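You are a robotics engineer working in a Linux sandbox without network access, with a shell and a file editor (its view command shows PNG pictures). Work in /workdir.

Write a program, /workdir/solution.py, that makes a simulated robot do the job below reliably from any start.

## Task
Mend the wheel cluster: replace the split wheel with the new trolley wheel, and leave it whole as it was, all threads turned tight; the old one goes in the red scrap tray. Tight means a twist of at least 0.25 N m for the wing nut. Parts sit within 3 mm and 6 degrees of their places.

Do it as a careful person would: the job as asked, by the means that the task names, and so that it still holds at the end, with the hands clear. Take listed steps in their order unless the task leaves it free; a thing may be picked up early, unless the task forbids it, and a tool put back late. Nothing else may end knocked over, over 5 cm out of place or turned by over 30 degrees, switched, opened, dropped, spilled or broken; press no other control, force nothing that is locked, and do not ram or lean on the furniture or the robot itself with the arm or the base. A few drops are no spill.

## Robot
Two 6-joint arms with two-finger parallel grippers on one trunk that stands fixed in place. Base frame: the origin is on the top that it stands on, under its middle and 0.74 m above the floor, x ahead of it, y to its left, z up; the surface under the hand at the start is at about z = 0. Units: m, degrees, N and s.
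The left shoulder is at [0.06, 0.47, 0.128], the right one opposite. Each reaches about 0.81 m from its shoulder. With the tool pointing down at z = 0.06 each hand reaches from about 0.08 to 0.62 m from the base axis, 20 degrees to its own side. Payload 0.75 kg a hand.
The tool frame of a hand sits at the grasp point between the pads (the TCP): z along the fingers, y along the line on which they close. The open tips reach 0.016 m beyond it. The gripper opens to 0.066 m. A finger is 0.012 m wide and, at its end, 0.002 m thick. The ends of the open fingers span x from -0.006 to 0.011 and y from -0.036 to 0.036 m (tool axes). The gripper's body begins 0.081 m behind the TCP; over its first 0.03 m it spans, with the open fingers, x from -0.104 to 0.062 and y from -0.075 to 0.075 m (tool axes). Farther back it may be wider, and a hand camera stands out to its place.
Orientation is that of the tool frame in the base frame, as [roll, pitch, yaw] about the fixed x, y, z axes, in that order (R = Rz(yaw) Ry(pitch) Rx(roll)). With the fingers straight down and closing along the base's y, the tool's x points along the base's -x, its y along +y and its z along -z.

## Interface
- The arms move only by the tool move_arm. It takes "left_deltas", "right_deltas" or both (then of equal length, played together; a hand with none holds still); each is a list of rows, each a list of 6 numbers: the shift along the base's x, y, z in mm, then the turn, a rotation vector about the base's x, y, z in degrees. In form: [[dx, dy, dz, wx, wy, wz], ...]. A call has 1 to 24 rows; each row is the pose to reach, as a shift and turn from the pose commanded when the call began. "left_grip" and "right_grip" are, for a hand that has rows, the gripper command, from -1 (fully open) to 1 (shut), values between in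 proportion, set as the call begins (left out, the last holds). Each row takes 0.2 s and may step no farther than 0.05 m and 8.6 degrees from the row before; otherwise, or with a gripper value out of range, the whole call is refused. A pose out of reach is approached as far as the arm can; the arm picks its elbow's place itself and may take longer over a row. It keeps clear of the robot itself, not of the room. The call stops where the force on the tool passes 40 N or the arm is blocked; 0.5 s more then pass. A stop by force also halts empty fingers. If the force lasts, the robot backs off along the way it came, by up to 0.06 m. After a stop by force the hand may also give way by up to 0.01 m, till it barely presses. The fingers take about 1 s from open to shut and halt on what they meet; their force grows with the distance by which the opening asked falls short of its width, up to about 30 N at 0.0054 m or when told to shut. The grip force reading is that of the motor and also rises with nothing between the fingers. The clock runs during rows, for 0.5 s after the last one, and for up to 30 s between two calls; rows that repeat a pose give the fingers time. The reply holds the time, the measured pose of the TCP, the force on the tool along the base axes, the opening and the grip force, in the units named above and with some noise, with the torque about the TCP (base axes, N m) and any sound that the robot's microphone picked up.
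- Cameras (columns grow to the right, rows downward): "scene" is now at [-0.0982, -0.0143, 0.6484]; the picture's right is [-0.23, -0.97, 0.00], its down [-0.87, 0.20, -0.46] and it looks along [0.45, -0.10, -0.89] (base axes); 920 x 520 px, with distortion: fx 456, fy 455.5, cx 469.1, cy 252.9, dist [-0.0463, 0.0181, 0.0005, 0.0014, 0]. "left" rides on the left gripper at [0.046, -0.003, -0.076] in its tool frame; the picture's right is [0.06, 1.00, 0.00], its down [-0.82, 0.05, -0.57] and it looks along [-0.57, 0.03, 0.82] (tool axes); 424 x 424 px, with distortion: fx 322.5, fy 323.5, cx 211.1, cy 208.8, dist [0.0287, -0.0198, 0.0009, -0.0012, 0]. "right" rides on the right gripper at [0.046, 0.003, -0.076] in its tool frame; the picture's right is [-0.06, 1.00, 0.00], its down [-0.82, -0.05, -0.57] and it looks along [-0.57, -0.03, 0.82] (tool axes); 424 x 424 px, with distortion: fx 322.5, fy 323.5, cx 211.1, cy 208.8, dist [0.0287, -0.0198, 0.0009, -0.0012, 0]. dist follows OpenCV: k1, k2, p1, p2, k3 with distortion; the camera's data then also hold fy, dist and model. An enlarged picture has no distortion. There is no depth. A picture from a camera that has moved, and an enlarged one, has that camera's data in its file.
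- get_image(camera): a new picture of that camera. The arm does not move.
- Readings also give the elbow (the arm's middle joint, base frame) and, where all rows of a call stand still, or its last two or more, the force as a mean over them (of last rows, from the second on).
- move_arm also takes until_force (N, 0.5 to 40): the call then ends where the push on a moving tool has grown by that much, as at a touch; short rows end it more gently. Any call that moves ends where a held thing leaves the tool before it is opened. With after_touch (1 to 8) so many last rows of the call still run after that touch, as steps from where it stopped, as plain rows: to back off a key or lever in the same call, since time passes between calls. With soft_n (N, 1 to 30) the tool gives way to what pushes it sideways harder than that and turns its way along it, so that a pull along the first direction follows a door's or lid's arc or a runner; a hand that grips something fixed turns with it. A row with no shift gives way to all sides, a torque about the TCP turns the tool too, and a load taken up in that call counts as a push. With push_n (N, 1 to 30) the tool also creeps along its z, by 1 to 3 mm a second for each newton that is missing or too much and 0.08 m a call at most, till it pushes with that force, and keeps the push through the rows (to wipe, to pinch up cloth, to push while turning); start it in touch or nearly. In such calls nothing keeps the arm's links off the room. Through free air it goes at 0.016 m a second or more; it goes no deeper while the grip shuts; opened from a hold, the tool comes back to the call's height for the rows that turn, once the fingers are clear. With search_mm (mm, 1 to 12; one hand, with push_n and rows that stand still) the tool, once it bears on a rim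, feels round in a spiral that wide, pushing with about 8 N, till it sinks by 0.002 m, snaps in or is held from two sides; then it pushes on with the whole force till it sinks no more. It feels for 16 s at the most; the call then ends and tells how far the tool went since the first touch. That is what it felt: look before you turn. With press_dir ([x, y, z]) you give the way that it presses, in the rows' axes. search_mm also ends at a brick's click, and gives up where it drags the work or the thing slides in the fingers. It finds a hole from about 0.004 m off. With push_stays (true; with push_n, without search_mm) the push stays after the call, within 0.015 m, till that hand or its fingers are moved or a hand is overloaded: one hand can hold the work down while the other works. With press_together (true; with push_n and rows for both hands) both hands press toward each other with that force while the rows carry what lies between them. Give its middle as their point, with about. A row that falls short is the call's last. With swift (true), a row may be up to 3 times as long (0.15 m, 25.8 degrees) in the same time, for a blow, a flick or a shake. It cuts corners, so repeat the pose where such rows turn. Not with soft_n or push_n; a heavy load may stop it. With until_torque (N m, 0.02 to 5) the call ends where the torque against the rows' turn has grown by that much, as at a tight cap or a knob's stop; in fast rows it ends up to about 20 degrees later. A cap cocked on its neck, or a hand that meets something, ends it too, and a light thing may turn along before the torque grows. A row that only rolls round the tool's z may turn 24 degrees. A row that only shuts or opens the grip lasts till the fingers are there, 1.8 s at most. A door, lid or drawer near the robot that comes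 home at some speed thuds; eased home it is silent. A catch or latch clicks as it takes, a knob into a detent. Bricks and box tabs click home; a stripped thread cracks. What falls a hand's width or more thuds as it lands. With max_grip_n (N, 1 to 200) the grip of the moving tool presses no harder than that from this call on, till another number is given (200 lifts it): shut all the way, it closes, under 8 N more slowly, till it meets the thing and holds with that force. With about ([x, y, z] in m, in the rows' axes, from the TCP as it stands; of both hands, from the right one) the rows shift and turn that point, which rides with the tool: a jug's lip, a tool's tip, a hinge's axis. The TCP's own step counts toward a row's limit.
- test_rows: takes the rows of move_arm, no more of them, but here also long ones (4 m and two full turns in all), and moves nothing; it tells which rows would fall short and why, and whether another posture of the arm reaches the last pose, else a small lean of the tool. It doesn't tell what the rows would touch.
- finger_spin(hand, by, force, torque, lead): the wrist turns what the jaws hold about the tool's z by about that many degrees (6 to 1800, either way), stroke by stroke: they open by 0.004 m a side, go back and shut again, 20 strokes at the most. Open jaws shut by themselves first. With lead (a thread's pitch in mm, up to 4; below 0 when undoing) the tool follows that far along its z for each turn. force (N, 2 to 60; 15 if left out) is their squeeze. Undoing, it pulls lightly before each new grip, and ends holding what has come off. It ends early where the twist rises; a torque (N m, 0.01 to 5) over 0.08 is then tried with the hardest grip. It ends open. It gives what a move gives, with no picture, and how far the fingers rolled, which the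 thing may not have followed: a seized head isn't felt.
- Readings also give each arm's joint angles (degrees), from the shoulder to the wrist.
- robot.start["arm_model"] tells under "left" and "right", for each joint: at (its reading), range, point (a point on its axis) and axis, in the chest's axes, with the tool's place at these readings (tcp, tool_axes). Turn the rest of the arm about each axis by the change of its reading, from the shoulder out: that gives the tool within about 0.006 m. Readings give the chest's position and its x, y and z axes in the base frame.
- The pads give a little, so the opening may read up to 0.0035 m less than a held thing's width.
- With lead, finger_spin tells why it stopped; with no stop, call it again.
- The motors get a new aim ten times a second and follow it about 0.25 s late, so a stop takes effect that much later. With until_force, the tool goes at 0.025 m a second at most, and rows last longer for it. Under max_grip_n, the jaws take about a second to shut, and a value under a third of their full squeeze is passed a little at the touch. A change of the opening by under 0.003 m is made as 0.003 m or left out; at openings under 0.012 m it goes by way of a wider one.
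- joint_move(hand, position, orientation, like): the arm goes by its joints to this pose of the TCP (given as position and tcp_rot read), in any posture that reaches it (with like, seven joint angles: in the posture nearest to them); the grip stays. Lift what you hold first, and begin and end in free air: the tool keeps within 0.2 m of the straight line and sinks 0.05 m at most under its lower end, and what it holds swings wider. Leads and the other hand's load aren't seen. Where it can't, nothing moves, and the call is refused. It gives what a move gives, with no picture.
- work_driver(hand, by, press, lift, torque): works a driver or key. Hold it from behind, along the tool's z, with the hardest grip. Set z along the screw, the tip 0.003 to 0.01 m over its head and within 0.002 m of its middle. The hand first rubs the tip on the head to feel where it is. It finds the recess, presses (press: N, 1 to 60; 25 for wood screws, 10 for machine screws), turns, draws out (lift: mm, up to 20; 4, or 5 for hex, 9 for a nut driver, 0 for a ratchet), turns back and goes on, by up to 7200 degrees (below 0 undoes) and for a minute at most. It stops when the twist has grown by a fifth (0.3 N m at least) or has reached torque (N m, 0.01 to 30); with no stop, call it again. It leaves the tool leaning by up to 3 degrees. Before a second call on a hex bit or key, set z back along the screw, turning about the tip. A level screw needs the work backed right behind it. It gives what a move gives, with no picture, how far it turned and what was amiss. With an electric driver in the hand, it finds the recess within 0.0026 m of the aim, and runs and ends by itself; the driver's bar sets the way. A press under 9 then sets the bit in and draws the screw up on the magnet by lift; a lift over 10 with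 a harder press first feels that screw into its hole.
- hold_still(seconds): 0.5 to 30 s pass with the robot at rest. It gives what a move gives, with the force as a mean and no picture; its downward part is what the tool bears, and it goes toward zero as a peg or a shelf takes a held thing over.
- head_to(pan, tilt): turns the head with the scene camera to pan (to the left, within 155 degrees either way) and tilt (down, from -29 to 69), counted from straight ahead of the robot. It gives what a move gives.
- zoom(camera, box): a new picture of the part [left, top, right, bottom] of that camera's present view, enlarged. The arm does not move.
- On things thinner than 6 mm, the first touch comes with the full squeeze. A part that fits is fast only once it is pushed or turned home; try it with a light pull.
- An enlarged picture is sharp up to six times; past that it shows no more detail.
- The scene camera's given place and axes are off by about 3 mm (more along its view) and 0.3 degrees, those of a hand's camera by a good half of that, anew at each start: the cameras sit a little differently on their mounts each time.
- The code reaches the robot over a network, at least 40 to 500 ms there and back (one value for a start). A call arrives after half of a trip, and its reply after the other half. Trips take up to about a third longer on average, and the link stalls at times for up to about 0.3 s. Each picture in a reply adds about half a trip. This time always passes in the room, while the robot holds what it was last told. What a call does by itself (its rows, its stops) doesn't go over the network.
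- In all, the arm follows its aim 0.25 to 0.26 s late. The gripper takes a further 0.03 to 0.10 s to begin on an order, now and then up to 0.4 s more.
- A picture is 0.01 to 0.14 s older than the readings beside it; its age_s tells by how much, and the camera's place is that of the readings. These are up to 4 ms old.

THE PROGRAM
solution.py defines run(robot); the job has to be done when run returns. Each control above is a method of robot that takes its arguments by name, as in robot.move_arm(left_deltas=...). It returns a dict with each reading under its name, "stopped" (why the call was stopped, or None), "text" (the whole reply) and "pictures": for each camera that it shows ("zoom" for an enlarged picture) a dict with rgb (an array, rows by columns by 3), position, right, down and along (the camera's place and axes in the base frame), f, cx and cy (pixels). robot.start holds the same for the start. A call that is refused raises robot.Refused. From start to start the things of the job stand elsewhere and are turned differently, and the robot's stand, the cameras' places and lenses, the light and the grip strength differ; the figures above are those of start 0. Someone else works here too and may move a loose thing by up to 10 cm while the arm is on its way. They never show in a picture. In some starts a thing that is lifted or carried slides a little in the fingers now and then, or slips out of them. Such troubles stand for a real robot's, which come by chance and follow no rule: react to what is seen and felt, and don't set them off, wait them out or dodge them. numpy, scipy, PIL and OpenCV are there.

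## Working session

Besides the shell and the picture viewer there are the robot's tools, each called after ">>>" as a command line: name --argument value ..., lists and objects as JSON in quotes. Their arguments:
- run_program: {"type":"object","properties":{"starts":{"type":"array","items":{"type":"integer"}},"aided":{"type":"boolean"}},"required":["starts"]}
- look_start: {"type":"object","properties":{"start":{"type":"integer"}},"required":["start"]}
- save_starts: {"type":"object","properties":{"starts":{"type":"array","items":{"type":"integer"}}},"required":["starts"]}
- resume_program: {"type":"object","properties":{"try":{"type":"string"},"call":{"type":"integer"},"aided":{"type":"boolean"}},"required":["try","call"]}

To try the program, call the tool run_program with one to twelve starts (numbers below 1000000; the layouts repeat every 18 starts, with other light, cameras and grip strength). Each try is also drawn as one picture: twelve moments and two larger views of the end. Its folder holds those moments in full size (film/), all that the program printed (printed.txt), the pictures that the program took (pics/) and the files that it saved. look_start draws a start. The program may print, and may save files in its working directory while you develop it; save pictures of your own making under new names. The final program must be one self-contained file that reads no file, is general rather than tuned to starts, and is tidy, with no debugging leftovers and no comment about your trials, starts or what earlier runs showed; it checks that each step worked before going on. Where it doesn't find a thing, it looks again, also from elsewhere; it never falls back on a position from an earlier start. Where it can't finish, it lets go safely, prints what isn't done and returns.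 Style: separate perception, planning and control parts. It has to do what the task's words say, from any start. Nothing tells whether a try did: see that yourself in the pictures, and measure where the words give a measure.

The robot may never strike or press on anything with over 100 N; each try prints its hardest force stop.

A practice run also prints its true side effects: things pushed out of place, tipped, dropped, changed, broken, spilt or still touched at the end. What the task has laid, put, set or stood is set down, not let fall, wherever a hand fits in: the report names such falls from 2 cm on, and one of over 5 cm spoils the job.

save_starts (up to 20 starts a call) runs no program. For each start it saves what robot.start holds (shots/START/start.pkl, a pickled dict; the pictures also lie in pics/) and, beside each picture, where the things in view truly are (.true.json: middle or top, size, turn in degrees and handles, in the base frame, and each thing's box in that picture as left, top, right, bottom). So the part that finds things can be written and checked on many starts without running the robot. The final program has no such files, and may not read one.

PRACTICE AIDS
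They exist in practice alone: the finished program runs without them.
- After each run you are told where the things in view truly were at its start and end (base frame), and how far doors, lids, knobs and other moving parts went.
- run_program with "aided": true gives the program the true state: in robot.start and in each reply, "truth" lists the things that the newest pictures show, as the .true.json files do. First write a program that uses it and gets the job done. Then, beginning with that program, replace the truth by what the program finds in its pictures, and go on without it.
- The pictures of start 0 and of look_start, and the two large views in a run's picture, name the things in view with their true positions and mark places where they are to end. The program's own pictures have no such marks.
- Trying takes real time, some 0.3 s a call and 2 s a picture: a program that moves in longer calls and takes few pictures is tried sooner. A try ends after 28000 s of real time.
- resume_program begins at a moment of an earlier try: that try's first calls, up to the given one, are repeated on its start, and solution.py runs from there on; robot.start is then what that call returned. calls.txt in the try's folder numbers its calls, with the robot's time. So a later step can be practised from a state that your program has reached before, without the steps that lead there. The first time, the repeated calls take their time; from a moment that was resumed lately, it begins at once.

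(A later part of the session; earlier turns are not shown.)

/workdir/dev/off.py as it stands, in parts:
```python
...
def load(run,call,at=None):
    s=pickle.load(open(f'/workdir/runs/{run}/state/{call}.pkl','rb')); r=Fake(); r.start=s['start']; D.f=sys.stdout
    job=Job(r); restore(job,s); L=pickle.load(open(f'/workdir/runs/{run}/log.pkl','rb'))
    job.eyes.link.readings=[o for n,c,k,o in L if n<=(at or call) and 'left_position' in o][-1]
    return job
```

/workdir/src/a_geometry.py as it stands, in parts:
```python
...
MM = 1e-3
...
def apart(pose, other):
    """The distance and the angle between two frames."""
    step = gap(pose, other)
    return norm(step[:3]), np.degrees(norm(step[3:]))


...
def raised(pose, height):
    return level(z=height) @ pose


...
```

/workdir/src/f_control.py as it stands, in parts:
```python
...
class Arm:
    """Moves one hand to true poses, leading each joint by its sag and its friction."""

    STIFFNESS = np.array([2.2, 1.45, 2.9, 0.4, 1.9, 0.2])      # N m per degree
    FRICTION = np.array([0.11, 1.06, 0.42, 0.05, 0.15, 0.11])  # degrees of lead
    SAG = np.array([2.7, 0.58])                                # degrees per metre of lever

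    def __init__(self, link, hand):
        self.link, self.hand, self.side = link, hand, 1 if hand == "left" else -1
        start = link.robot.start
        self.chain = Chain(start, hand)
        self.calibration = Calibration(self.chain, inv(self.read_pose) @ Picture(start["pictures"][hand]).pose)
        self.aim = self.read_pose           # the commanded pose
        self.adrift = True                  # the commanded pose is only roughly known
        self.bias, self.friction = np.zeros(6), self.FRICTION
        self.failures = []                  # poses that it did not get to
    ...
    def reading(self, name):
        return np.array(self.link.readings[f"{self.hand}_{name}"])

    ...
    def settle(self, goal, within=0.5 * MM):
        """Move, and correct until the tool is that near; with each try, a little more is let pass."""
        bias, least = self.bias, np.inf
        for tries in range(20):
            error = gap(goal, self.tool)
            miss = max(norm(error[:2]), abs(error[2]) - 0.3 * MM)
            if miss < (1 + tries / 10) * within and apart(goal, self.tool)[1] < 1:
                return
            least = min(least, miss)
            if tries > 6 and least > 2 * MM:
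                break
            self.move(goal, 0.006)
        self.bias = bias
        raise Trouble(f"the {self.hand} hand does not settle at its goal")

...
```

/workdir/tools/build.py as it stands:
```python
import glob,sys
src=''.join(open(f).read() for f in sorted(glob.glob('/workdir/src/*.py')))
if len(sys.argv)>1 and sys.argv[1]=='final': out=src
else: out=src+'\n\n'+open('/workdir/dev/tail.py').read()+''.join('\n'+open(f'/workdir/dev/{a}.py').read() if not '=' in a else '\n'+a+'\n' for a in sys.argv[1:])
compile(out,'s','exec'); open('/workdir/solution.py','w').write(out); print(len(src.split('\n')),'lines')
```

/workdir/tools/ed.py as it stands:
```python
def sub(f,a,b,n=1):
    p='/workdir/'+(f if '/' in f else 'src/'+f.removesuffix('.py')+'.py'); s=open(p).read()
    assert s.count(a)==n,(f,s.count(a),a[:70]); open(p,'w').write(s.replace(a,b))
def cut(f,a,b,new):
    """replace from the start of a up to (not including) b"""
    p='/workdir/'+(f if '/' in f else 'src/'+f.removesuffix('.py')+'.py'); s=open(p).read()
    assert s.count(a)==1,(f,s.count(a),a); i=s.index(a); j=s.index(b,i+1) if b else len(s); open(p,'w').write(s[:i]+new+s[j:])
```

```bash
cd /workdir; cat > dev/fz.py <<'EOF'
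import re,glob,sys,pickle,numpy as np
rows=[]
for pre in sys.argv[1:]:
  for d in sorted(glob.glob(f'/workdir/runs/{pre}*/')):
    try: log=pickle.load(open(d+'log.pkl','rb'))
    except Exception: continue
    by={n:(c,k,o) for n,c,k,o in log}
    last=0
    for l in open(d+'dbg.txt'):
        m=re.match(r'\s*(\d+)\s+[\d.]+\s+(.*)',l)
        if not m: continue
        n=int(m[1]); t=m[2]
        if t.startswith('settle') or t.startswith('!! settle'):
            seq=[]
            for i in range(last+1,n+1):
                c,k,o=by[i]
                if c!='move_arm': continue
                h='left' if 'left_deltas' in k else 'right'
                seq.append((o[h+'_position'][2]*1000,o[h+'_contact_force'][2]))
            if seq: rows.append((d.split('/')[-2],n,t[:70],seq))
        last=n
F=np.array([f for r in rows for z,f in r[3]])
print(len(rows),len(F),np.percentile(F,[0,1,5,50,95,99,99.5,100]))
for r in rows:
    if max(f for z,f in r[3])>9: print(r[0],r[1],r[2],' '.join('%.1f/%.0f'%s for s in r[3]))
EOF
python3 dev/fz.py 030 032 033 | cut -c1-260 | head -70
```

```text
2859 6632 [-6.1 -4.4 -3.3 -0.8  1.7  2.8  3.9 16. ]
032_start2044 618 settle (108.0 249.5 17.1 h15.7 l0.0) -> [-0.5 -0.4 -0.7] 16.2/9 16.2/10
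033_start2050 412 settle (88.1 271.9 18.5 h0.5 l0.0) -> [-0.2  0.2 -1.3] 16.1/8 16.0/16 16.1/14 16.2/11 16.2/11 16.2/15 16.2/12 16.2/16 16.2/11 16.2/12
033_start2055 623 settle (250.4 402.9 17.7 h-73.8 l0.0) -> [-0.6 -0.3 -0.7] 16.5/6 16.5/10 16.5/12 16.5/12 16.5/10
```

```bash
cd /workdir; sed -i 's/>9: print/>4.5: print/' dev/fz.py; python3 dev/fz.py 028 030 032 033 | cut -c1-260 | head -50; grep -n -B6 -A8 "STOP" runs/033_start2050/dbg.txt | grep -v "until_torque" | grep -B6 -A8 "force" | cut -c1-200 | head -50
```

```text
3766 8708 [-6.1    -4.4    -3.3    -0.8     1.7     3.6     7.6465 16.    ]
028_start2014 439 settle (101.1 271.4 19.6 h-179.3 l0.0) -> [-0.1 -0.5  0.1] 16.0/9
028_start2014 558 settle (371.0 210.6 19.2 h-148.8 l10.0) -> [-0.8  0.1 -0.9] 18.3/-0 18.0/-0 18.0/-1 18.0/2 18.0/2 18.0/5 18.0/1 18.0/2
028_start2019 444 settle (75.8 140.6 14.2 h4.2 l40.0) -> [ 0.6  0.9 -1.5] 9.9/-0 9.9/-0 9.9/1 9.8/4 9.8/5 9.8/6 9.8/4 9.8/2 10.0/2 10.0/4 10.0/4 10.0/5 10.0/9 10.0/7
028_start2019 471 !! settle (76.3 138.8 14.2 h3.2 l40.0) Trouble the left hand does not  10.1/10 10.1/5 10.1/6 10.2/7 10.2/8 10.2/11 10.2/12 10.2/12 10.2/12 10.2/13 10.2/12 10.3/13 10.3/10 10.3/11 10.3/12 10.2/15 10.2/15 10.2/14 10.2/16 10.2/13
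028_start2019 491 settle (79.6 139.2 18.7 h-177.0 l40.0) -> [-0.3  0.8 -1.5] 14.2/4 14.4/6 14.4/5 14.4/6 14.3/6 14.4/8 14.4/9 14.4/8 14.4/8 14.4/6 14.4/8 14.4/9 14.4/12 14.4/13
028_start2019 523 settle (85.3 100.5 16.8 h3.5 l0.0) -> [-0.1  0.9 -1. ] 18.7/6 18.6/-0 18.6/0 18.6/-0 18.5/-1 18.5/-1 18.5/1 18.4/-0
028_start2019 562 settle (85.7 128.0 18.9 h-132.2 l20.0) -> [ 0.7  0.2 -1.1] 17.7/4 17.7/2 17.7/2 17.8/4 17.8/4 17.8/5 17.8/0
028_start2019 703 settle (102.2 210.5 18.4 h179.4 l0.0) -> [0.  0.4 0.8] 17.8/6 17.9/-3
030_start2030 564 settle (121.4 211.5 18.5 h-165.3 l0.0) -> [-0.1 -0.7 -0.4] 16.6/1 16.8/3 16.8/3 16.9/8
030_start2030 699 settle (368.6 46.2 17.3 h46.2 l10.0) -> [-0.3  0.8 -0.9] 20.2/-1 17.4/-2 17.9/-0 17.7/-0 17.4/2 17.6/-0 17.3/6
032_start2001 514 settle (91.7 211.9 18.1 h179.7 l0.0) -> [-0.1  0.4 -0.6] 18.0/5 18.0/0 19.0/-1
032_start2044 391 settle (111.5 180.8 19.4 h179.6 l0.0) -> [ 0.1  0.7 -1.2] 16.1/4 16.2/6 16.2/7 16.2/3 16.2/5 16.2/7 16.2/5 16.2/6
032_start2044 509 settle (387.7 301.0 17.6 h-44.0 l10.0) -> [-0.  -0.2 -0.9] 15.7/6 15.7/5 15.6/3
032_start2044 618 settle (108.0 249.5 17.1 h15.7 l0.0) -> [-0.5 -0.4 -0.7] 16.2/9 16.2/10
033_start2050 412 settle (88.1 271.9 18.5 h0.5 l0.0) -> [-0.2  0.2 -1.3] 16.1/8 16.0/16 16.1/14 16.2/11 16.2/11 16.2/15 16.2/12 16.2/16 16.2/11 16.2/12
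033_start2053 427 settle (102.6 139.6 18.9 h179.4 l0.0) -> [ 0.2 -0.  -0.4] 16.0/6
033_start2055 513 settle (91.6 210.3 18.1 h-179.4 l0.0) -> [ 0.2 -0.3 -0.6] 17.9/8
033_start2055 623 settle (250.4 402.9 17.7 h-73.8 l0.0) -> [-0.6 -0.3 -0.7] 16.5/6 16.5/10 16.5/12 16.5/12 16.5/10
033_start2056 540 settle (90.8 207.5 20.3 h179.9 l0.0) -> [-0.1 -0.6 -0.4] 16.4/3 16.5/4 16.5/3 16.4/7 16.4/3 16.4/0
357- 389  772.7  == tighten wing nut 1
358- 389  772.7  pick left wing nut 1
359- 390  778.6   travel left (91.1 271.6 19.3 h-179.1 l0.0) 0.1 -> (90.8 270.1 61.1 h-179.0 l0.3)
360- 391  778.6   locate 0.93 57 (89.9 272.1 0.5 h0.3 l0.4)
361- 391  778.6   track left wing nut 1 -> (89.9 272.1 0.5 h0.3 l0.0)truth-est [-0.1 -1.5 -0.5] yaw -90.0 tilt 0
362- 393  782.4   settle (91.9 272.1 43.5 h-179.7 l0.0) 0.0 -> [-0.2  0.6 -0. ]
363: 396  787.3   STOP move_arm stopped in row 4 (left hand): the force on the tool passed its limit at 42 N (the readings are from after the stop); the commanded pose is now the measured one 
364- 396  787.3   !! settle (91.9 272.1 18.5 h-179.7 l0.0) Stopped stopped in row 4 (left hand): the force on the tool passed its limit at 42 N (the readings are from after the stop); the commanded po
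365- 396  787.3  == tighten wing nut 1
366- 396  787.3  pick left wing nut 1
367- 398  790.0   back_off  -> (91.7 275.4 44.8 h-179.5 l1.2)
368- 400  798.1   travel left (87.9 272.1 18.5 h0.3 l0.0) 0.1 -> (87.9 272.5 58.8 h0.2 l0.6)
369- 401  798.1   locate 0.97 60 (90.1 271.9 0.5 h0.5 l0.6)
370- 401  798.1   track left wing nut 1 -> (90.1 271.9 0.5 h0.5 l0.0)truth-est [-0.3 -1.3 -0.5] yaw -90.0 tilt 0
371- 402  800.2   settle (88.1 271.9 43.5 h0.5 l0.0) 0.0 -> [-0.1 -0.2  0.4]
```

```bash
cd /workdir; cp -r src bak/src_033; python3 - <<'EOF'
exec(open('/workdir/tools/ed.py').read())
sub('f_control','''        """Move, and correct until the tool is that near; with each try, a little more is let pass."""
''','''        """Move, and correct until the tool is that near; with each try, a little more is let pass.

        Where the hand comes to bear on something just above the goal, it stays over that.
        """
''')
sub('f_control','''            if miss < (1 + tries / 10) * within and apart(goal, self.tool)[1] < 1:
                return
''','''            if self.reading("contact_force")[2] > self.TOUCH and -2.5 * MM < error[2] < 0:
                goal = raised(goal, 0.5 * MM - error[2])
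            elif miss < (1 + tries / 10) * within and apart(goal, self.tool)[1] < 1:
                return
''')
sub('f_control','''    SAG = np.array([2.7, 0.58])                                # degrees per metre of lever
''','''    SAG = np.array([2.7, 0.58])                                # degrees per metre of lever
    TOUCH = 5.5                                                # N; more than the joints' friction at rest
''')
EOF
sed -n '/def settle/,/does not settle/p' src/f_control.py; python3 tools/build.py; python3 -c "import ast;ast.parse(open('solution.py').read())"; grep -n "def gap" -A6 src/a_geometry.py
```

```text
    def settle(self, goal, within=0.5 * MM):
        """Move, and correct until the tool is that near; with each try, a little more is let pass.

        Where the hand comes to bear on something just above the goal, it stays over that.
        """
        bias, least = self.bias, np.inf
        for tries in range(20):
            error = gap(goal, self.tool)
            miss = max(norm(error[:2]), abs(error[2]) - 0.3 * MM)
            if self.reading("contact_force")[2] > self.TOUCH and -2.5 * MM < error[2] < 0:
                goal = raised(goal, 0.5 * MM - error[2])
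            elif miss < (1 + tries / 10) * within and apart(goal, self.tool)[1] < 1:
                return
            least = min(least, miss)
            if tries > 6 and least > 2 * MM:
                break
            self.move(goal, 0.006)
        self.bias = bias
        raise Trouble(f"the {self.hand} hand does not settle at its goal")
1917 lines
78:def gap(goal, pose):
79-    """The shift and the rotation vector (radians) from pose to goal, in their parent's axes."""
80-    turn = Rotation.from_matrix(goal[:3, :3] @ pose[:3, :3].T).as_rotvec()
81-    return np.r_[goal[:3, 3] - pose[:3, 3], turn]
82-
83-
84-def apart(pose, other):
```

>>> run_program --starts '[2050,2044,2055,2019,2034,2057,2058,2059,2060,2061,2062,2063]' --aided true

```text
start 2050: the program ran to its end; ended at 1503 s after 807 calls; force stops 0; side effects: none; picture: runs/034_start2050/film.png
truly, at the start (base frame, m): trolley wheel middle [0.27, 0.013, 0.047], turned -90.0 degrees; trolley wheel middle [0.27, 0.117, 0.047], turned -90.0 degrees; trolley wheel middle [0.112, 0.185, 0.014], turned 148.0 degrees; star plate middle [0.225, 0.065, 0.073], turned -90.0 degrees; wing nut middle [0.27, 0.013, 0.075], turned -90.0 degrees; wing nut middle [0.27, 0.117, 0.075], turned -90.0 degrees; wing nut middle [0.18, 0.065, 0.075], turned -90.0 degrees; split wheel middle [0.18, 0.065, 0.047], turned -90.0 degrees; red scrap tray top [0.129, -0.184, 0.004], turned -98.0 degrees; wheel cluster leaflet middle [0.505, 0.093, 0.133], turned -107.0 degrees; scrap tray middle [0.129, -0.184, 0.015], turned -98.0 degrees
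truly, at the end (base frame, m): trolley wheel middle [0.27, 0.013, 0.047], turned -90.0 degrees; trolley wheel middle [0.27, 0.117, 0.047], turned -90.0 degrees; trolley wheel middle [0.18, 0.065, 0.047], turned 164.0 degrees; star plate middle [0.225, 0.065, 0.072], turned -90.0 degrees; wing nut middle [0.27, 0.013, 0.075], turned -29.0 degrees; wing nut middle [0.27, 0.117, 0.075], turned -24.0 degrees; wing nut middle [0.18, 0.065, 0.075], turned -131.0 degrees; split wheel middle [0.13, -0.186, 0.018], turned -90.0 degrees; red scrap tray top [0.129, -0.183, 0.004], turned -98.0 degrees; scrap tray middle [0.129, -0.183, 0.015], turned -98.0 degrees
11 done; wing nut 2: it is not where it was

start 2044: the program ran to its end; ended at 1506 s after 753 calls; force stops 0; side effects: none; picture: runs/034_start2044/film.png
truly, at the start (base frame, m): trolley wheel middle [0.27, 0.013, 0.047], turned -90.0 degrees; trolley wheel middle [0.27, 0.117, 0.047], turned -90.0 degrees; trolley wheel middle [0.062, 0.105, 0.014], turned 7.0 degrees; star plate middle [0.225, 0.065, 0.073], turned -90.0 degrees; wing nut middle [0.27, 0.013, 0.075], turned -90.0 degrees; wing nut middle [0.27, 0.117, 0.075], turned -90.0 degrees; wing nut middle [0.18, 0.065, 0.075], turned -90.0 degrees; split wheel middle [0.18, 0.065, 0.047], turned -90.0 degrees; red scrap tray top [0.177, -0.153, 0.004], turned -77.0 degrees; wheel cluster leaflet middle [0.459, 0.019, 0.133], turned -89.0 degrees; scrap tray middle [0.177, -0.153, 0.015], turned -77.0 degrees
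truly, at the end (base frame, m): trolley wheel middle [0.27, 0.013, 0.047], turned -90.0 degrees; trolley wheel middle [0.27, 0.117, 0.047], turned -90.0 degrees; trolley wheel middle [0.18, 0.065, 0.047], turned 22.0 degrees; star plate middle [0.225, 0.066, 0.072], turned -90.0 degrees; wing nut middle [0.27, 0.013, 0.075], turned -99.0 degrees; wing nut middle [0.27, 0.117, 0.075], turned -25.0 degrees; wing nut middle [0.18, 0.065, 0.075], turned -108.0 degrees; split wheel middle [0.178, -0.154, 0.018], turned -90.0 degrees; red scrap tray top [0.177, -0.153, 0.004], turned -77.0 degrees; scrap tray middle [0.177, -0.153, 0.015], turned -77.0 degrees
11 done; wing nut 2: it is not where it was

start 2055: the program ran to its end; ended at 555 s after 298 calls; force stops 0; side effects: stair plate is still touched; picture: runs/034_start2055/film.png
truly, at the start (base frame, m): trolley wheel middle [0.27, 0.013, 0.047], turned -90.0 degrees; trolley wheel middle [0.27, 0.117, 0.047], turned -90.0 degrees; trolley wheel middle [0.153, -0.103, 0.014], turned 59.0 degrees; star plate middle [0.225, 0.065, 0.073], turned -90.0 degrees; wing nut middle [0.27, 0.013, 0.075], turned -90.0 degrees; wing nut middle [0.27, 0.117, 0.075], turned -90.0 degrees; wing nut middle [0.18, 0.065, 0.075], turned -90.0 degrees; split wheel middle [0.18, 0.065, 0.047], turned -90.0 degrees; red scrap tray top [0.314, -0.264, 0.004], turned -107.0 degrees; wheel cluster leaflet middle [0.461, 0.19, 0.133], turned -75.0 degrees; scrap tray middle [0.314, -0.264, 0.015], turned -107.0 degrees
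truly, at the end (base frame, m): trolley wheel middle [0.27, 0.013, 0.047], turned -90.0 degrees; trolley wheel middle [0.27, 0.117, 0.047], turned -90.0 degrees; trolley wheel middle [0.153, -0.103, 0.014], turned 59.0 degrees; star plate middle [0.2, 0.263, 0.011], turned -77.0 degrees; wing nut middle [0.255, 0.398, 0.01], turned 15.0 degrees; wing nut middle [0.092, 0.211, 0.01], turned -90.0 degrees; wing nut middle [0.102, 0.139, 0.01], turned -89.0 degrees; split wheel middle [0.18, 0.065, 0.047], turned -90.0 degrees; red scrap tray top [0.314, -0.264, 0.004], turned -107.0 degrees; wheel cluster leaflet middle [0.461, 0.19, 0.133], turned -75.0 degrees; scrap tray middle [0.314, -0.264, 0.015], turned -107.0 degrees
4 done; star plate: something lies in its way | star plate: there is no room on the table | star plate: there is no room on the table | star plate: there is no room on the table | star plate: there is no room on the table | star plate: there is no room on the table | star plate: there is no room on the table | star plate: there is no room on the table | star plate: there is no room on the table | star plate: there is no room on the table | star plate: there is no room on the table | star plate: there is no room on the table | Stopped: there is no room on the table. Not done: take off the star pl | star plate: there is no room on the table | star plate: there is no room on the table | star plate: there is no room on the table | star plate: there is no room on the table | star plate: there is no room on the table | star plate: there is no room on the table | star plate: there is no room on the table | star plate: there is no room on the table | star plate: there is no room on the table | star plate: there is no room on the table | star plate: there is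 no room on the table | star plate: there is no room on the table | The hands are not clear: there is no room on the table.

start 2019: the program ran to its end; ended at 1422 s after 751 calls; force stops 0; side effects: none; picture: runs/034_start2019/film.png
truly, at the start (base frame, m): trolley wheel middle [0.27, 0.013, 0.047], turned -90.0 degrees; trolley wheel middle [0.27, 0.117, 0.047], turned -90.0 degrees; trolley wheel middle [0.153, -0.103, 0.014], turned 59.0 degrees; star plate middle [0.225, 0.065, 0.073], turned -90.0 degrees; wing nut middle [0.27, 0.013, 0.075], turned -90.0 degrees; wing nut middle [0.27, 0.117, 0.075], turned -90.0 degrees; wing nut middle [0.18, 0.065, 0.075], turned -90.0 degrees; split wheel middle [0.18, 0.065, 0.047], turned -90.0 degrees; red scrap tray top [0.314, -0.264, 0.004], turned -107.0 degrees; wheel cluster leaflet middle [0.461, 0.19, 0.133], turned -75.0 degrees; scrap tray middle [0.314, -0.264, 0.015], turned -107.0 degrees
truly, at the end (base frame, m): trolley wheel middle [0.27, 0.013, 0.047], turned -90.0 degrees; trolley wheel middle [0.27, 0.117, 0.047], turned -90.0 degrees; trolley wheel middle [0.18, 0.065, 0.047], turned 44.0 degrees; star plate middle [0.224, 0.066, 0.072], turned -90.0 degrees; wing nut middle [0.27, 0.013, 0.075], turned -84.0 degrees; wing nut middle [0.27, 0.117, 0.075], turned -87.0 degrees; wing nut middle [0.18, 0.065, 0.075], turned -107.0 degrees; split wheel middle [0.316, -0.263, 0.018], turned -120.0 degrees; red scrap tray top [0.314, -0.264, 0.004], turned -107.0 degrees; scrap tray middle [0.314, -0.264, 0.015], turned -107.0 degrees; wheel cluster leaflet middle [0.461, 0.19, 0.133], turned -75.0 degrees; small parcel middle [0.255, 0.83, 0.027], turned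 -93.0 degrees
11 done;

start 2034: the program ran to its end; ended at 1707 s after 720 calls; force stops 0; side effects: none; picture: runs/034_start2034/film.png
truly, at the start (base frame, m): trolley wheel middle [0.27, 0.013, 0.047], turned -90.0 degrees; trolley wheel middle [0.27, 0.117, 0.047], turned -90.0 degrees; trolley wheel middle [0.184, -0.106, 0.014], turned 33.0 degrees; star plate middle [0.225, 0.065, 0.073], turned -90.0 degrees; wing nut middle [0.27, 0.013, 0.075], turned -90.0 degrees; wing nut middle [0.27, 0.117, 0.075], turned -90.0 degrees; wing nut middle [0.18, 0.065, 0.075], turned -90.0 degrees; split wheel middle [0.18, 0.065, 0.047], turned -90.0 degrees; red scrap tray top [0.181, -0.294, 0.004], turned -98.0 degrees; wheel cluster leaflet middle [0.459, -0.04, 0.133], turned -99.0 degrees; scrap tray middle [0.181, -0.294, 0.015], turned -98.0 degrees
truly, at the end (base frame, m): trolley wheel middle [0.27, 0.013, 0.047], turned -90.0 degrees; trolley wheel middle [0.27, 0.117, 0.047], turned -90.0 degrees; trolley wheel middle [0.18, 0.065, 0.047], turned 47.0 degrees; star plate middle [0.224, 0.065, 0.072], turned -90.0 degrees; wing nut middle [0.27, 0.013, 0.075], turned -84.0 degrees; wing nut middle [0.27, 0.117, 0.075], turned 32.0 degrees; wing nut middle [0.18, 0.065, 0.075], turned -107.0 degrees; split wheel middle [0.182, -0.296, 0.018], turned -104.0 degrees; red scrap tray top [0.181, -0.294, 0.004], turned -98.0 degrees; scrap tray middle [0.181, -0.294, 0.015], turned -98.0 degrees
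11 done;

start 2057: the program ran to its end; ended at 1564 s after 742 calls; force stops 0; side effects: none; picture: runs/034_start2057/film.png
truly, at the start (base frame, m): trolley wheel middle [0.27, 0.013, 0.047], turned -90.0 degrees; trolley wheel middle [0.27, 0.117, 0.047], turned -90.0 degrees; trolley wheel middle [0.294, -0.148, 0.014], turned 174.0 degrees; star plate middle [0.225, 0.065, 0.073], turned -90.0 degrees; wing nut middle [0.27, 0.013, 0.075], turned -90.0 degrees; wing nut middle [0.27, 0.117, 0.075], turned -90.0 degrees; wing nut middle [0.18, 0.065, 0.075], turned -90.0 degrees; split wheel middle [0.18, 0.065, 0.047], turned -90.0 degrees; red scrap tray top [0.239, -0.31, 0.004], turned -115.0 degrees; wheel cluster leaflet middle [0.5, 0.01, 0.133], turned -94.0 degrees; scrap tray middle [0.239, -0.31, 0.015], turned -115.0 degrees
truly, at the end (base frame, m): trolley wheel middle [0.27, 0.013, 0.047], turned -90.0 degrees; trolley wheel middle [0.27, 0.117, 0.047], turned -90.0 degrees; trolley wheel middle [0.18, 0.065, 0.047], turned -156.0 degrees; star plate middle [0.225, 0.066, 0.072], turned -90.0 degrees; wing nut middle [0.27, 0.013, 0.075], turned -114.0 degrees; wing nut middle [0.27, 0.117, 0.075], turned 76.0 degrees; wing nut middle [0.18, 0.065, 0.075], turned -102.0 degrees; split wheel middle [0.239, -0.309, 0.018], turned -120.0 degrees; red scrap tray top [0.239, -0.309, 0.004], turned -115.0 degrees; scrap tray middle [0.239, -0.309, 0.015], turned -115.0 degrees; small parcel middle [0.255, 0.83, 0.027], turned -93.0 degrees
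11 done;

start 2058: the program ran to its end; ended at 2097 s after 1051 calls; force stops 0; side effects: none; picture: runs/034_start2058/film.png
truly, at the start (base frame, m): trolley wheel middle [0.27, 0.013, 0.047], turned -90.0 degrees; trolley wheel middle [0.27, 0.117, 0.047], turned -90.0 degrees; trolley wheel middle [0.185, -0.141, 0.014], turned 123.0 degrees; star plate middle [0.225, 0.065, 0.073], turned -90.0 degrees; wing nut middle [0.27, 0.013, 0.075], turned -90.0 degrees; wing nut middle [0.27, 0.117, 0.075], turned -90.0 degrees; wing nut middle [0.18, 0.065, 0.075], turned -90.0 degrees; split wheel middle [0.18, 0.065, 0.047], turned -90.0 degrees; red scrap tray top [0.304, -0.303, 0.004], turned -90.0 degrees; wheel cluster leaflet middle [0.561, 0.029, 0.133], turned -89.0 degrees; scrap tray middle [0.304, -0.303, 0.015], turned -90.0 degrees
truly, at the end (base frame, m): trolley wheel middle [0.27, 0.013, 0.047], turned -90.0 degrees; trolley wheel middle [0.27, 0.117, 0.047], turned -90.0 degrees; trolley wheel middle [0.18, 0.065, 0.047], turned 123.0 degrees; star plate middle [0.224, 0.066, 0.072], turned -90.0 degrees; wing nut middle [0.27, 0.013, 0.075], turned -86.0 degrees; wing nut middle [0.27, 0.117, 0.075], turned -101.0 degrees; wing nut middle [0.18, 0.065, 0.075], turned -125.0 degrees; split wheel middle [0.305, -0.304, 0.018], turned -135.0 degrees; red scrap tray top [0.304, -0.303, 0.004], turned -90.0 degrees; scrap tray middle [0.304, -0.303, 0.015], turned -90.0 degrees
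11 done; wing nut 2: it is not where it was | wing nut 2: the hand finds no way to grip it | wing nut 2: the hand finds no way to grip it | wing nut 2: the hand finds no way to grip it | wing nut 2: the hand finds no way to grip it | wing nut 2: the hand finds no way to grip it | wing nut 2: the hand finds no way to grip it | wing nut 2: the hand finds no way to grip it | wing nut 2: the hand finds no way to grip it | wing nut 2: the hand finds no way to grip it

start 2059: the program ran to its end; ended at 1537 s after 770 calls; force stops 0; side effects: none; picture: runs/034_start2059/film.png
truly, at the start (base frame, m): trolley wheel middle [0.27, 0.013, 0.047], turned -90.0 degrees; trolley wheel middle [0.27, 0.117, 0.047], turned -90.0 degrees; trolley wheel middle [0.151, -0.101, 0.014], turned -89.0 degrees; star plate middle [0.225, 0.065, 0.073], turned -90.0 degrees; wing nut middle [0.27, 0.013, 0.075], turned -90.0 degrees; wing nut middle [0.27, 0.117, 0.075], turned -90.0 degrees; wing nut middle [0.18, 0.065, 0.075], turned -90.0 degrees; split wheel middle [0.18, 0.065, 0.047], turned -90.0 degrees; red scrap tray top [0.184, -0.282, 0.004], turned -99.0 degrees; wheel cluster leaflet middle [0.499, -0.035, 0.133], turned -109.0 degrees; scrap tray middle [0.184, -0.282, 0.015], turned -99.0 degrees
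truly, at the end (base frame, m): trolley wheel middle [0.27, 0.013, 0.047], turned -90.0 degrees; trolley wheel middle [0.27, 0.117, 0.047], turned -90.0 degrees; trolley wheel middle [0.18, 0.065, 0.047], turned -75.0 degrees; star plate middle [0.225, 0.065, 0.072], turned -90.0 degrees; wing nut middle [0.27, 0.013, 0.075], turned 49.0 degrees; wing nut middle [0.27, 0.117, 0.075], turned -87.0 degrees; wing nut middle [0.18, 0.065, 0.075], turned -117.0 degrees; split wheel middle [0.185, -0.282, 0.018], turned -105.0 degrees; red scrap tray top [0.184, -0.282, 0.004], turned -99.0 degrees; scrap tray middle [0.184, -0.282, 0.015], turned -99.0 degrees
11 done;

start 2060: the program ran to its end; ended at 1627 s after 777 calls; force stops 0; side effects: none; picture: runs/034_start2060/film.png
truly, at the start (base frame, m): trolley wheel middle [0.27, 0.013, 0.047], turned -90.0 degrees; trolley wheel middle [0.27, 0.117, 0.047], turned -90.0 degrees; trolley wheel middle [0.12, 0.086, 0.014], turned -116.0 degrees; star plate middle [0.225, 0.065, 0.073], turned -90.0 degrees; wing nut middle [0.27, 0.013, 0.075], turned -90.0 degrees; wing nut middle [0.27, 0.117, 0.075], turned -90.0 degrees; wing nut middle [0.18, 0.065, 0.075], turned -90.0 degrees; split wheel middle [0.18, 0.065, 0.047], turned -90.0 degrees; red scrap tray top [0.112, -0.21, 0.004], turned -66.0 degrees; wheel cluster leaflet middle [0.493, 0.082, 0.133], turned -107.0 degrees; scrap tray middle [0.112, -0.21, 0.015], turned -66.0 degrees
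truly, at the end (base frame, m): trolley wheel middle [0.27, 0.013, 0.047], turned -90.0 degrees; trolley wheel middle [0.27, 0.117, 0.047], turned -90.0 degrees; trolley wheel middle [0.18, 0.065, 0.047], turned -101.0 degrees; star plate middle [0.225, 0.065, 0.072], turned -90.0 degrees; wing nut middle [0.27, 0.013, 0.075], turned -100.0 degrees; wing nut middle [0.27, 0.117, 0.075], turned 62.0 degrees; wing nut middle [0.18, 0.065, 0.075], turned -99.0 degrees; split wheel middle [0.113, -0.21, 0.018], turned -90.0 degrees; red scrap tray top [0.112, -0.209, 0.004], turned -66.0 degrees; scrap tray middle [0.112, -0.209, 0.015], turned -66.0 degrees
11 done;

start 2061: the program ran to its end; ended at 1344 s after 692 calls; force stops 0; side effects: none; picture: runs/034_start2061/film.png
truly, at the start (base frame, m): trolley wheel middle [0.27, 0.013, 0.047], turned -90.0 degrees; trolley wheel middle [0.27, 0.117, 0.047], turned -90.0 degrees; trolley wheel middle [0.296, -0.1, 0.014], turned 124.0 degrees; star plate middle [0.225, 0.065, 0.073], turned -90.0 degrees; wing nut middle [0.27, 0.013, 0.075], turned -90.0 degrees; wing nut middle [0.27, 0.117, 0.075], turned -90.0 degrees; wing nut middle [0.18, 0.065, 0.075], turned -90.0 degrees; split wheel middle [0.18, 0.065, 0.047], turned -90.0 degrees; red scrap tray top [0.146, -0.235, 0.004], turned -116.0 degrees; scrap tray middle [0.146, -0.235, 0.015], turned -116.0 degrees; wheel cluster leaflet middle [0.581, -0.042, 0.133], turned -90.0 degrees
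truly, at the end (base frame, m): trolley wheel middle [0.27, 0.013, 0.047], turned -90.0 degrees; trolley wheel middle [0.27, 0.117, 0.047], turned -90.0 degrees; trolley wheel middle [0.18, 0.065, 0.047], turned 154.0 degrees; star plate middle [0.225, 0.066, 0.072], turned -90.0 degrees; wing nut middle [0.27, 0.013, 0.075], turned -99.0 degrees; wing nut middle [0.27, 0.117, 0.075], turned -89.0 degrees; wing nut middle [0.18, 0.065, 0.075], turned -104.0 degrees; split wheel middle [0.147, -0.236, 0.018], turned -89.0 degrees; red scrap tray top [0.147, -0.235, 0.004], turned -116.0 degrees; scrap tray middle [0.147, -0.235, 0.015], turned -116.0 degrees; small parcel middle [0.255, 0.83, 0.027], turned -93.0 degrees
11 done;

start 2062: the program ran to its end; ended at 1663 s after 732 calls; force stops 0; side effects: none; picture: runs/034_start2062/film.png
truly, at the start (base frame, m): trolley wheel middle [0.27, 0.013, 0.047], turned -90.0 degrees; trolley wheel middle [0.27, 0.117, 0.047], turned -90.0 degrees; trolley wheel middle [0.062, 0.105, 0.014], turned 7.0 degrees; star plate middle [0.225, 0.065, 0.073], turned -90.0 degrees; wing nut middle [0.27, 0.013, 0.075], turned -90.0 degrees; wing nut middle [0.27, 0.117, 0.075], turned -90.0 degrees; wing nut middle [0.18, 0.065, 0.075], turned -90.0 degrees; split wheel middle [0.18, 0.065, 0.047], turned -90.0 degrees; red scrap tray top [0.177, -0.153, 0.004], turned -77.0 degrees; wheel cluster leaflet middle [0.459, 0.019, 0.133], turned -89.0 degrees; scrap tray middle [0.177, -0.153, 0.015], turned -77.0 degrees
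truly, at the end (base frame, m): trolley wheel middle [0.27, 0.013, 0.047], turned -90.0 degrees; trolley wheel middle [0.27, 0.117, 0.047], turned -90.0 degrees; trolley wheel middle [0.18, 0.065, 0.047], turned 22.0 degrees; star plate middle [0.225, 0.065, 0.072], turned -90.0 degrees; wing nut middle [0.27, 0.013, 0.075], turned -39.0 degrees; wing nut middle [0.27, 0.117, 0.075], turned 61.0 degrees; wing nut middle [0.18, 0.065, 0.075], turned -107.0 degrees; split wheel middle [0.178, -0.154, 0.018], turned -89.0 degrees; red scrap tray top [0.177, -0.153, 0.004], turned -77.0 degrees; scrap tray middle [0.177, -0.153, 0.015], turned -77.0 degrees
11 done;

start 2063: the program ran to its end; ended at 1636 s after 812 calls; force stops 0; side effects: none; picture: runs/034_start2063/film.png
truly, at the start (base frame, m): trolley wheel middle [0.32, -0.037, 0.047], turned -90.0 degrees; trolley wheel middle [0.32, 0.067, 0.047], turned -90.0 degrees; trolley wheel middle [0.113, -0.187, 0.014], turned 38.0 degrees; star plate middle [0.275, 0.015, 0.073], turned -90.0 degrees; wing nut middle [0.32, -0.037, 0.075], turned -90.0 degrees; wing nut middle [0.32, 0.067, 0.075], turned -90.0 degrees; wing nut middle [0.23, 0.015, 0.075], turned -90.0 degrees; split wheel middle [0.23, 0.015, 0.047], turned -90.0 degrees; red scrap tray top [0.321, -0.35, 0.004], turned -101.0 degrees; scrap tray middle [0.321, -0.35, 0.015], turned -101.0 degrees; wheel cluster leaflet middle [0.533, -0.01, 0.133], turned -101.0 degrees
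truly, at the end (base frame, m): trolley wheel middle [0.32, -0.037, 0.047], turned -90.0 degrees; trolley wheel middle [0.32, 0.067, 0.047], turned -90.0 degrees; trolley wheel middle [0.23, 0.015, 0.047], turned 23.0 degrees; star plate middle [0.275, 0.015, 0.072], turned -90.0 degrees; wing nut middle [0.32, -0.037, 0.075], turned 19.0 degrees; wing nut middle [0.32, 0.067, 0.075], turned -105.0 degrees; wing nut middle [0.23, 0.015, 0.075], turned -124.0 degrees; split wheel middle [0.322, -0.352, 0.018], turned -135.0 degrees; red scrap tray top [0.321, -0.35, 0.004], turned -101.0 degrees; scrap tray middle [0.321, -0.35, 0.015], turned -101.0 degrees; small parcel middle [0.305, 0.78, 0.027], turned -93.0 degrees; small parcel middle [0.155, 0.78, 0.016], turned 88.0 degrees
11 done;
```

```bash
cd /workdir; grep -n "take off the star plate" runs/034_start2055/dbg.txt | head -3; awk '/== take off the star plate/{f=1} f' runs/034_start2055/dbg.txt | head -60 | cut -c1-220
```

```text
240: 256  512.6  == take off the star plate
259: 273  549.9  == take off the star plate
262: 274  549.9  == take off the star plate
 256  512.6  == take off the star plate
 256  512.6  pick left star plate
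 257  518.7   travel left (240.6 67.4 85.0 h-119.9 l0.0) 0.0 -> (241.6 69.3 111.9 h-119.9 l0.4)
 258  518.7   cluster 0.88 550 [ 0.2  0.1 -0.5] [-0.09, -0.11, -0.14]
 258  518.7   locate 0.98 242 (239.1 64.7 62.7 h0.1 l0.2)
 258  518.7   track left star plate -> (239.2 65.0 62.0 h0.1 l0.0)truth-est [-0.1 -0.2  0.5] yaw -90.0 tilt 0
 259  520.7   settle (240.7 67.6 110.0 h-119.9 l0.0) 0.0 -> [-0.2 -0.9  0.7]
 261  524.2   settle (240.7 67.6 85.0 h-119.9 l0.0) -> [ 0.3 -0.   0.7]
 262  525.4   shut  -> 24.7
 265  531.4   slide (240.3 67.5 103.4 h-119.9 l0.1)  -> True [ 0.  -0.4  1.9] F [ 0.6 -0.5 -3. ]
 266  531.4  cluster 0.92 111 [-0.  -0.1 -0.3] [0.24, -0.12, -0.06]
 266  531.4  locate 0.99 216 (238.8 65.8 79.5 h0.3 l0.4)
 266  531.4  track_held left -> hold (3.0 0.2 22.3 h-120.2 l0.6) (238.8 65.8 79.5 h0.3 l0.4)truth-est [-0.7 -0.9  0.1] yaw -90.0 tilt 0
 267  540.1  travel left (211.0 273.1 22.2 h-104.9 l0.6) -> (211.5 272.8 65.7 h-104.8 l0.6)
 268  540.1  locate 0.95 225 (210.6 269.9 43.2 h15.5 l0.6)
 268  540.1  track_held left -> hold (2.8 0.0 22.6 h-120.3 l1.1) (210.6 269.9 43.2 h15.5 l0.6)truth-est [ 1.4 -1.1  0.3] yaw -75.0 tilt 0
 268  540.1  put left (210.0 270.0 0.0 h0.0 l0.0) (210.7 273.1 22.5 h-104.8 l1.1)
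 273  549.9   slide (210.7 273.1 22.5 h-104.8 l1.1) -> False [-1.3  2.6 -5.2] F [-2.6  3.2 18.8]
 273  549.9   !! put left (210.0 270.0 0.0 h0.0 l0.0) (210.7 273.1 22.5 h-104.8 l1.1) Trouble something lies in its way
 273  549.9  == take off the star plate
 274  549.9  locate 1.00 234 (211.2 267.4 0.1 h13.0 l0.7)
 274  549.9  track_held left -> hold (2.3 0.3 27.7 h-117.7 l2.4) (211.2 267.4 0.1 h13.0 l0.7)truth-est [ 1.9 -1.3  0.3] yaw -77.0 tilt 0
 274  549.9  == take off the star plate
 275  549.9  locate 0.99 232 (211.2 267.4 0.1 h12.9 l0.7)
 275  549.9  track_held left -> hold (2.4 0.3 27.7 h-117.7 l2.4) (211.2 267.4 0.1 h12.9 l0.7)truth-est [ 1.9 -1.2  0.3] yaw -77.0 tilt 0
 275  549.9  == take off the star plate
 276  549.9  locate 1.00 235 (211.3 267.4 0.1 h13.0 l0.7)
 276  549.9  track_held left -> hold (2.3 0.3 27.7 h-117.7 l2.4) (211.3 267.4 0.1 h13.0 l0.7)truth-est [ 1.9 -1.2  0.3] yaw -77.0 tilt 0
 276  549.9  == take off the star plate
 277  549.9  locate 1.00 234 (211.3 267.5 0.1 h12.9 l0.8)
 277  549.9  track_held left -> hold (2.3 0.3 27.7 h-117.7 l2.4) (211.3 267.5 0.1 h12.9 l0.8)truth-est [ 1.9 -1.3  0.3] yaw -77.0 tilt 0
 277  549.9  == take off the star plate
 278  549.9  locate 0.98 231 (211.3 267.5 0.1 h13.0 l0.8)
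 278  549.9  track_held left -> hold (2.3 0.3 27.8 h-117.7 l2.4) (211.3 267.5 0.1 h13.0 l0.8)truth-est [ 1.9 -1.3  0.4] yaw -77.0 tilt 0
 278  549.9  == take off the star plate
 279  549.9  locate 0.99 233 (211.3 267.5 0.1 h12.9 l0.7)
 279  549.9  track_held left -> hold (2.3 0.3 27.7 h-117.7 l2.4) (211.3 267.5 0.1 h12.9 l0.7)truth-est [ 1.9 -1.3  0.3] yaw -77.0 tilt 0
 279  549.9  == take off the star plate
 280  549.9  locate 1.00 234 (211.2 267.4 0.1 h12.9 l0.7)
 280  549.9  track_held left -> hold (2.3 0.4 27.7 h-117.7 l2.3) (211.2 267.4 0.1 h12.9 l0.7)truth-est [ 2.  -1.3  0.3] yaw -77.0 tilt 0
 280  549.9  == take off the star plate
 281  549.9  locate 0.99 233 (211.3 267.5 0.1 h13.0 l0.7)
 281  549.9  track_held left -> hold (2.3 0.3 27.8 h-117.7 l2.4) (211.3 267.5 0.1 h13.0 l0.7)truth-est [ 1.9 -1.3  0.3] yaw -77.0 tilt 0
 281  549.9  == take off the star plate
 282  549.9  locate 0.99 233 (211.3 267.5 0.1 h13.0 l0.8)
 282  549.9  track_held left -> hold (2.3 0.3 27.8 h-117.7 l2.4) (211.3 267.5 0.1 h13.0 l0.8)truth-est [ 1.9 -1.3  0.4] yaw -77.0 tilt 0
 282  549.9  == take off the star plate
 283  549.9  locate 0.99 233 (211.2 267.5 0.1 h12.9 l0.7)
 283  549.9  track_held left -> hold (2.3 0.3 27.7 h-117.7 l2.4) (211.2 267.5 0.1 h12.9 l0.7)truth-est [ 1.9 -1.3  0.3] yaw -77.0 tilt 0
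 283  549.9  == take off the star plate
 284  549.9  locate 1.00 234 (211.3 267.5 0.1 h12.9 l0.8)
 284  549.9  track_held left -> hold (2.3 0.3 27.8 h-117.7 l2.4) (211.3 267.5 0.1 h12.9 l0.8)truth-est [ 1.9 -1.3  0.4] yaw -77.0 tilt 0
 284  549.9  == take off the star plate
 285  549.9  locate 1.00 235 (211.3 267.5 0.1 h12.9 l0.8)
 285  549.9  track_held left -> hold (2.3 0.3 27.7 h-117.7 l2.4) (211.3 267.5 0.1 h12.9 l0.8)truth-est [ 1.9 -1.3  0.3] yaw -77.0 tilt 0
 286  549.9  locate 1.00 235 (211.3 267.5 0.1 h13.0 l0.8)
 286  549.9  track_held left -> hold (2.3 0.3 27.7 h-117.7 l2.5) (211.3 267.5 0.1 h13.0 l0.8)truth-est [ 1.9 -1.3  0.3] yaw -77.0 tilt 0
 287  549.9  locate 0.99 232 (211.3 267.5 0.1 h13.0 l0.8)
 287  549.9  track_held left -> hold (2.3 0.3 27.8 h-117.7 l2.4) (211.3 267.5 0.1 h13.0 l0.8)truth-est [ 1.9 -1.3  0.4] yaw -77.0 tilt 0
 288  549.9  locate 1.00 234 (211.3 267.5 0.1 h13.0 l0.8)
```

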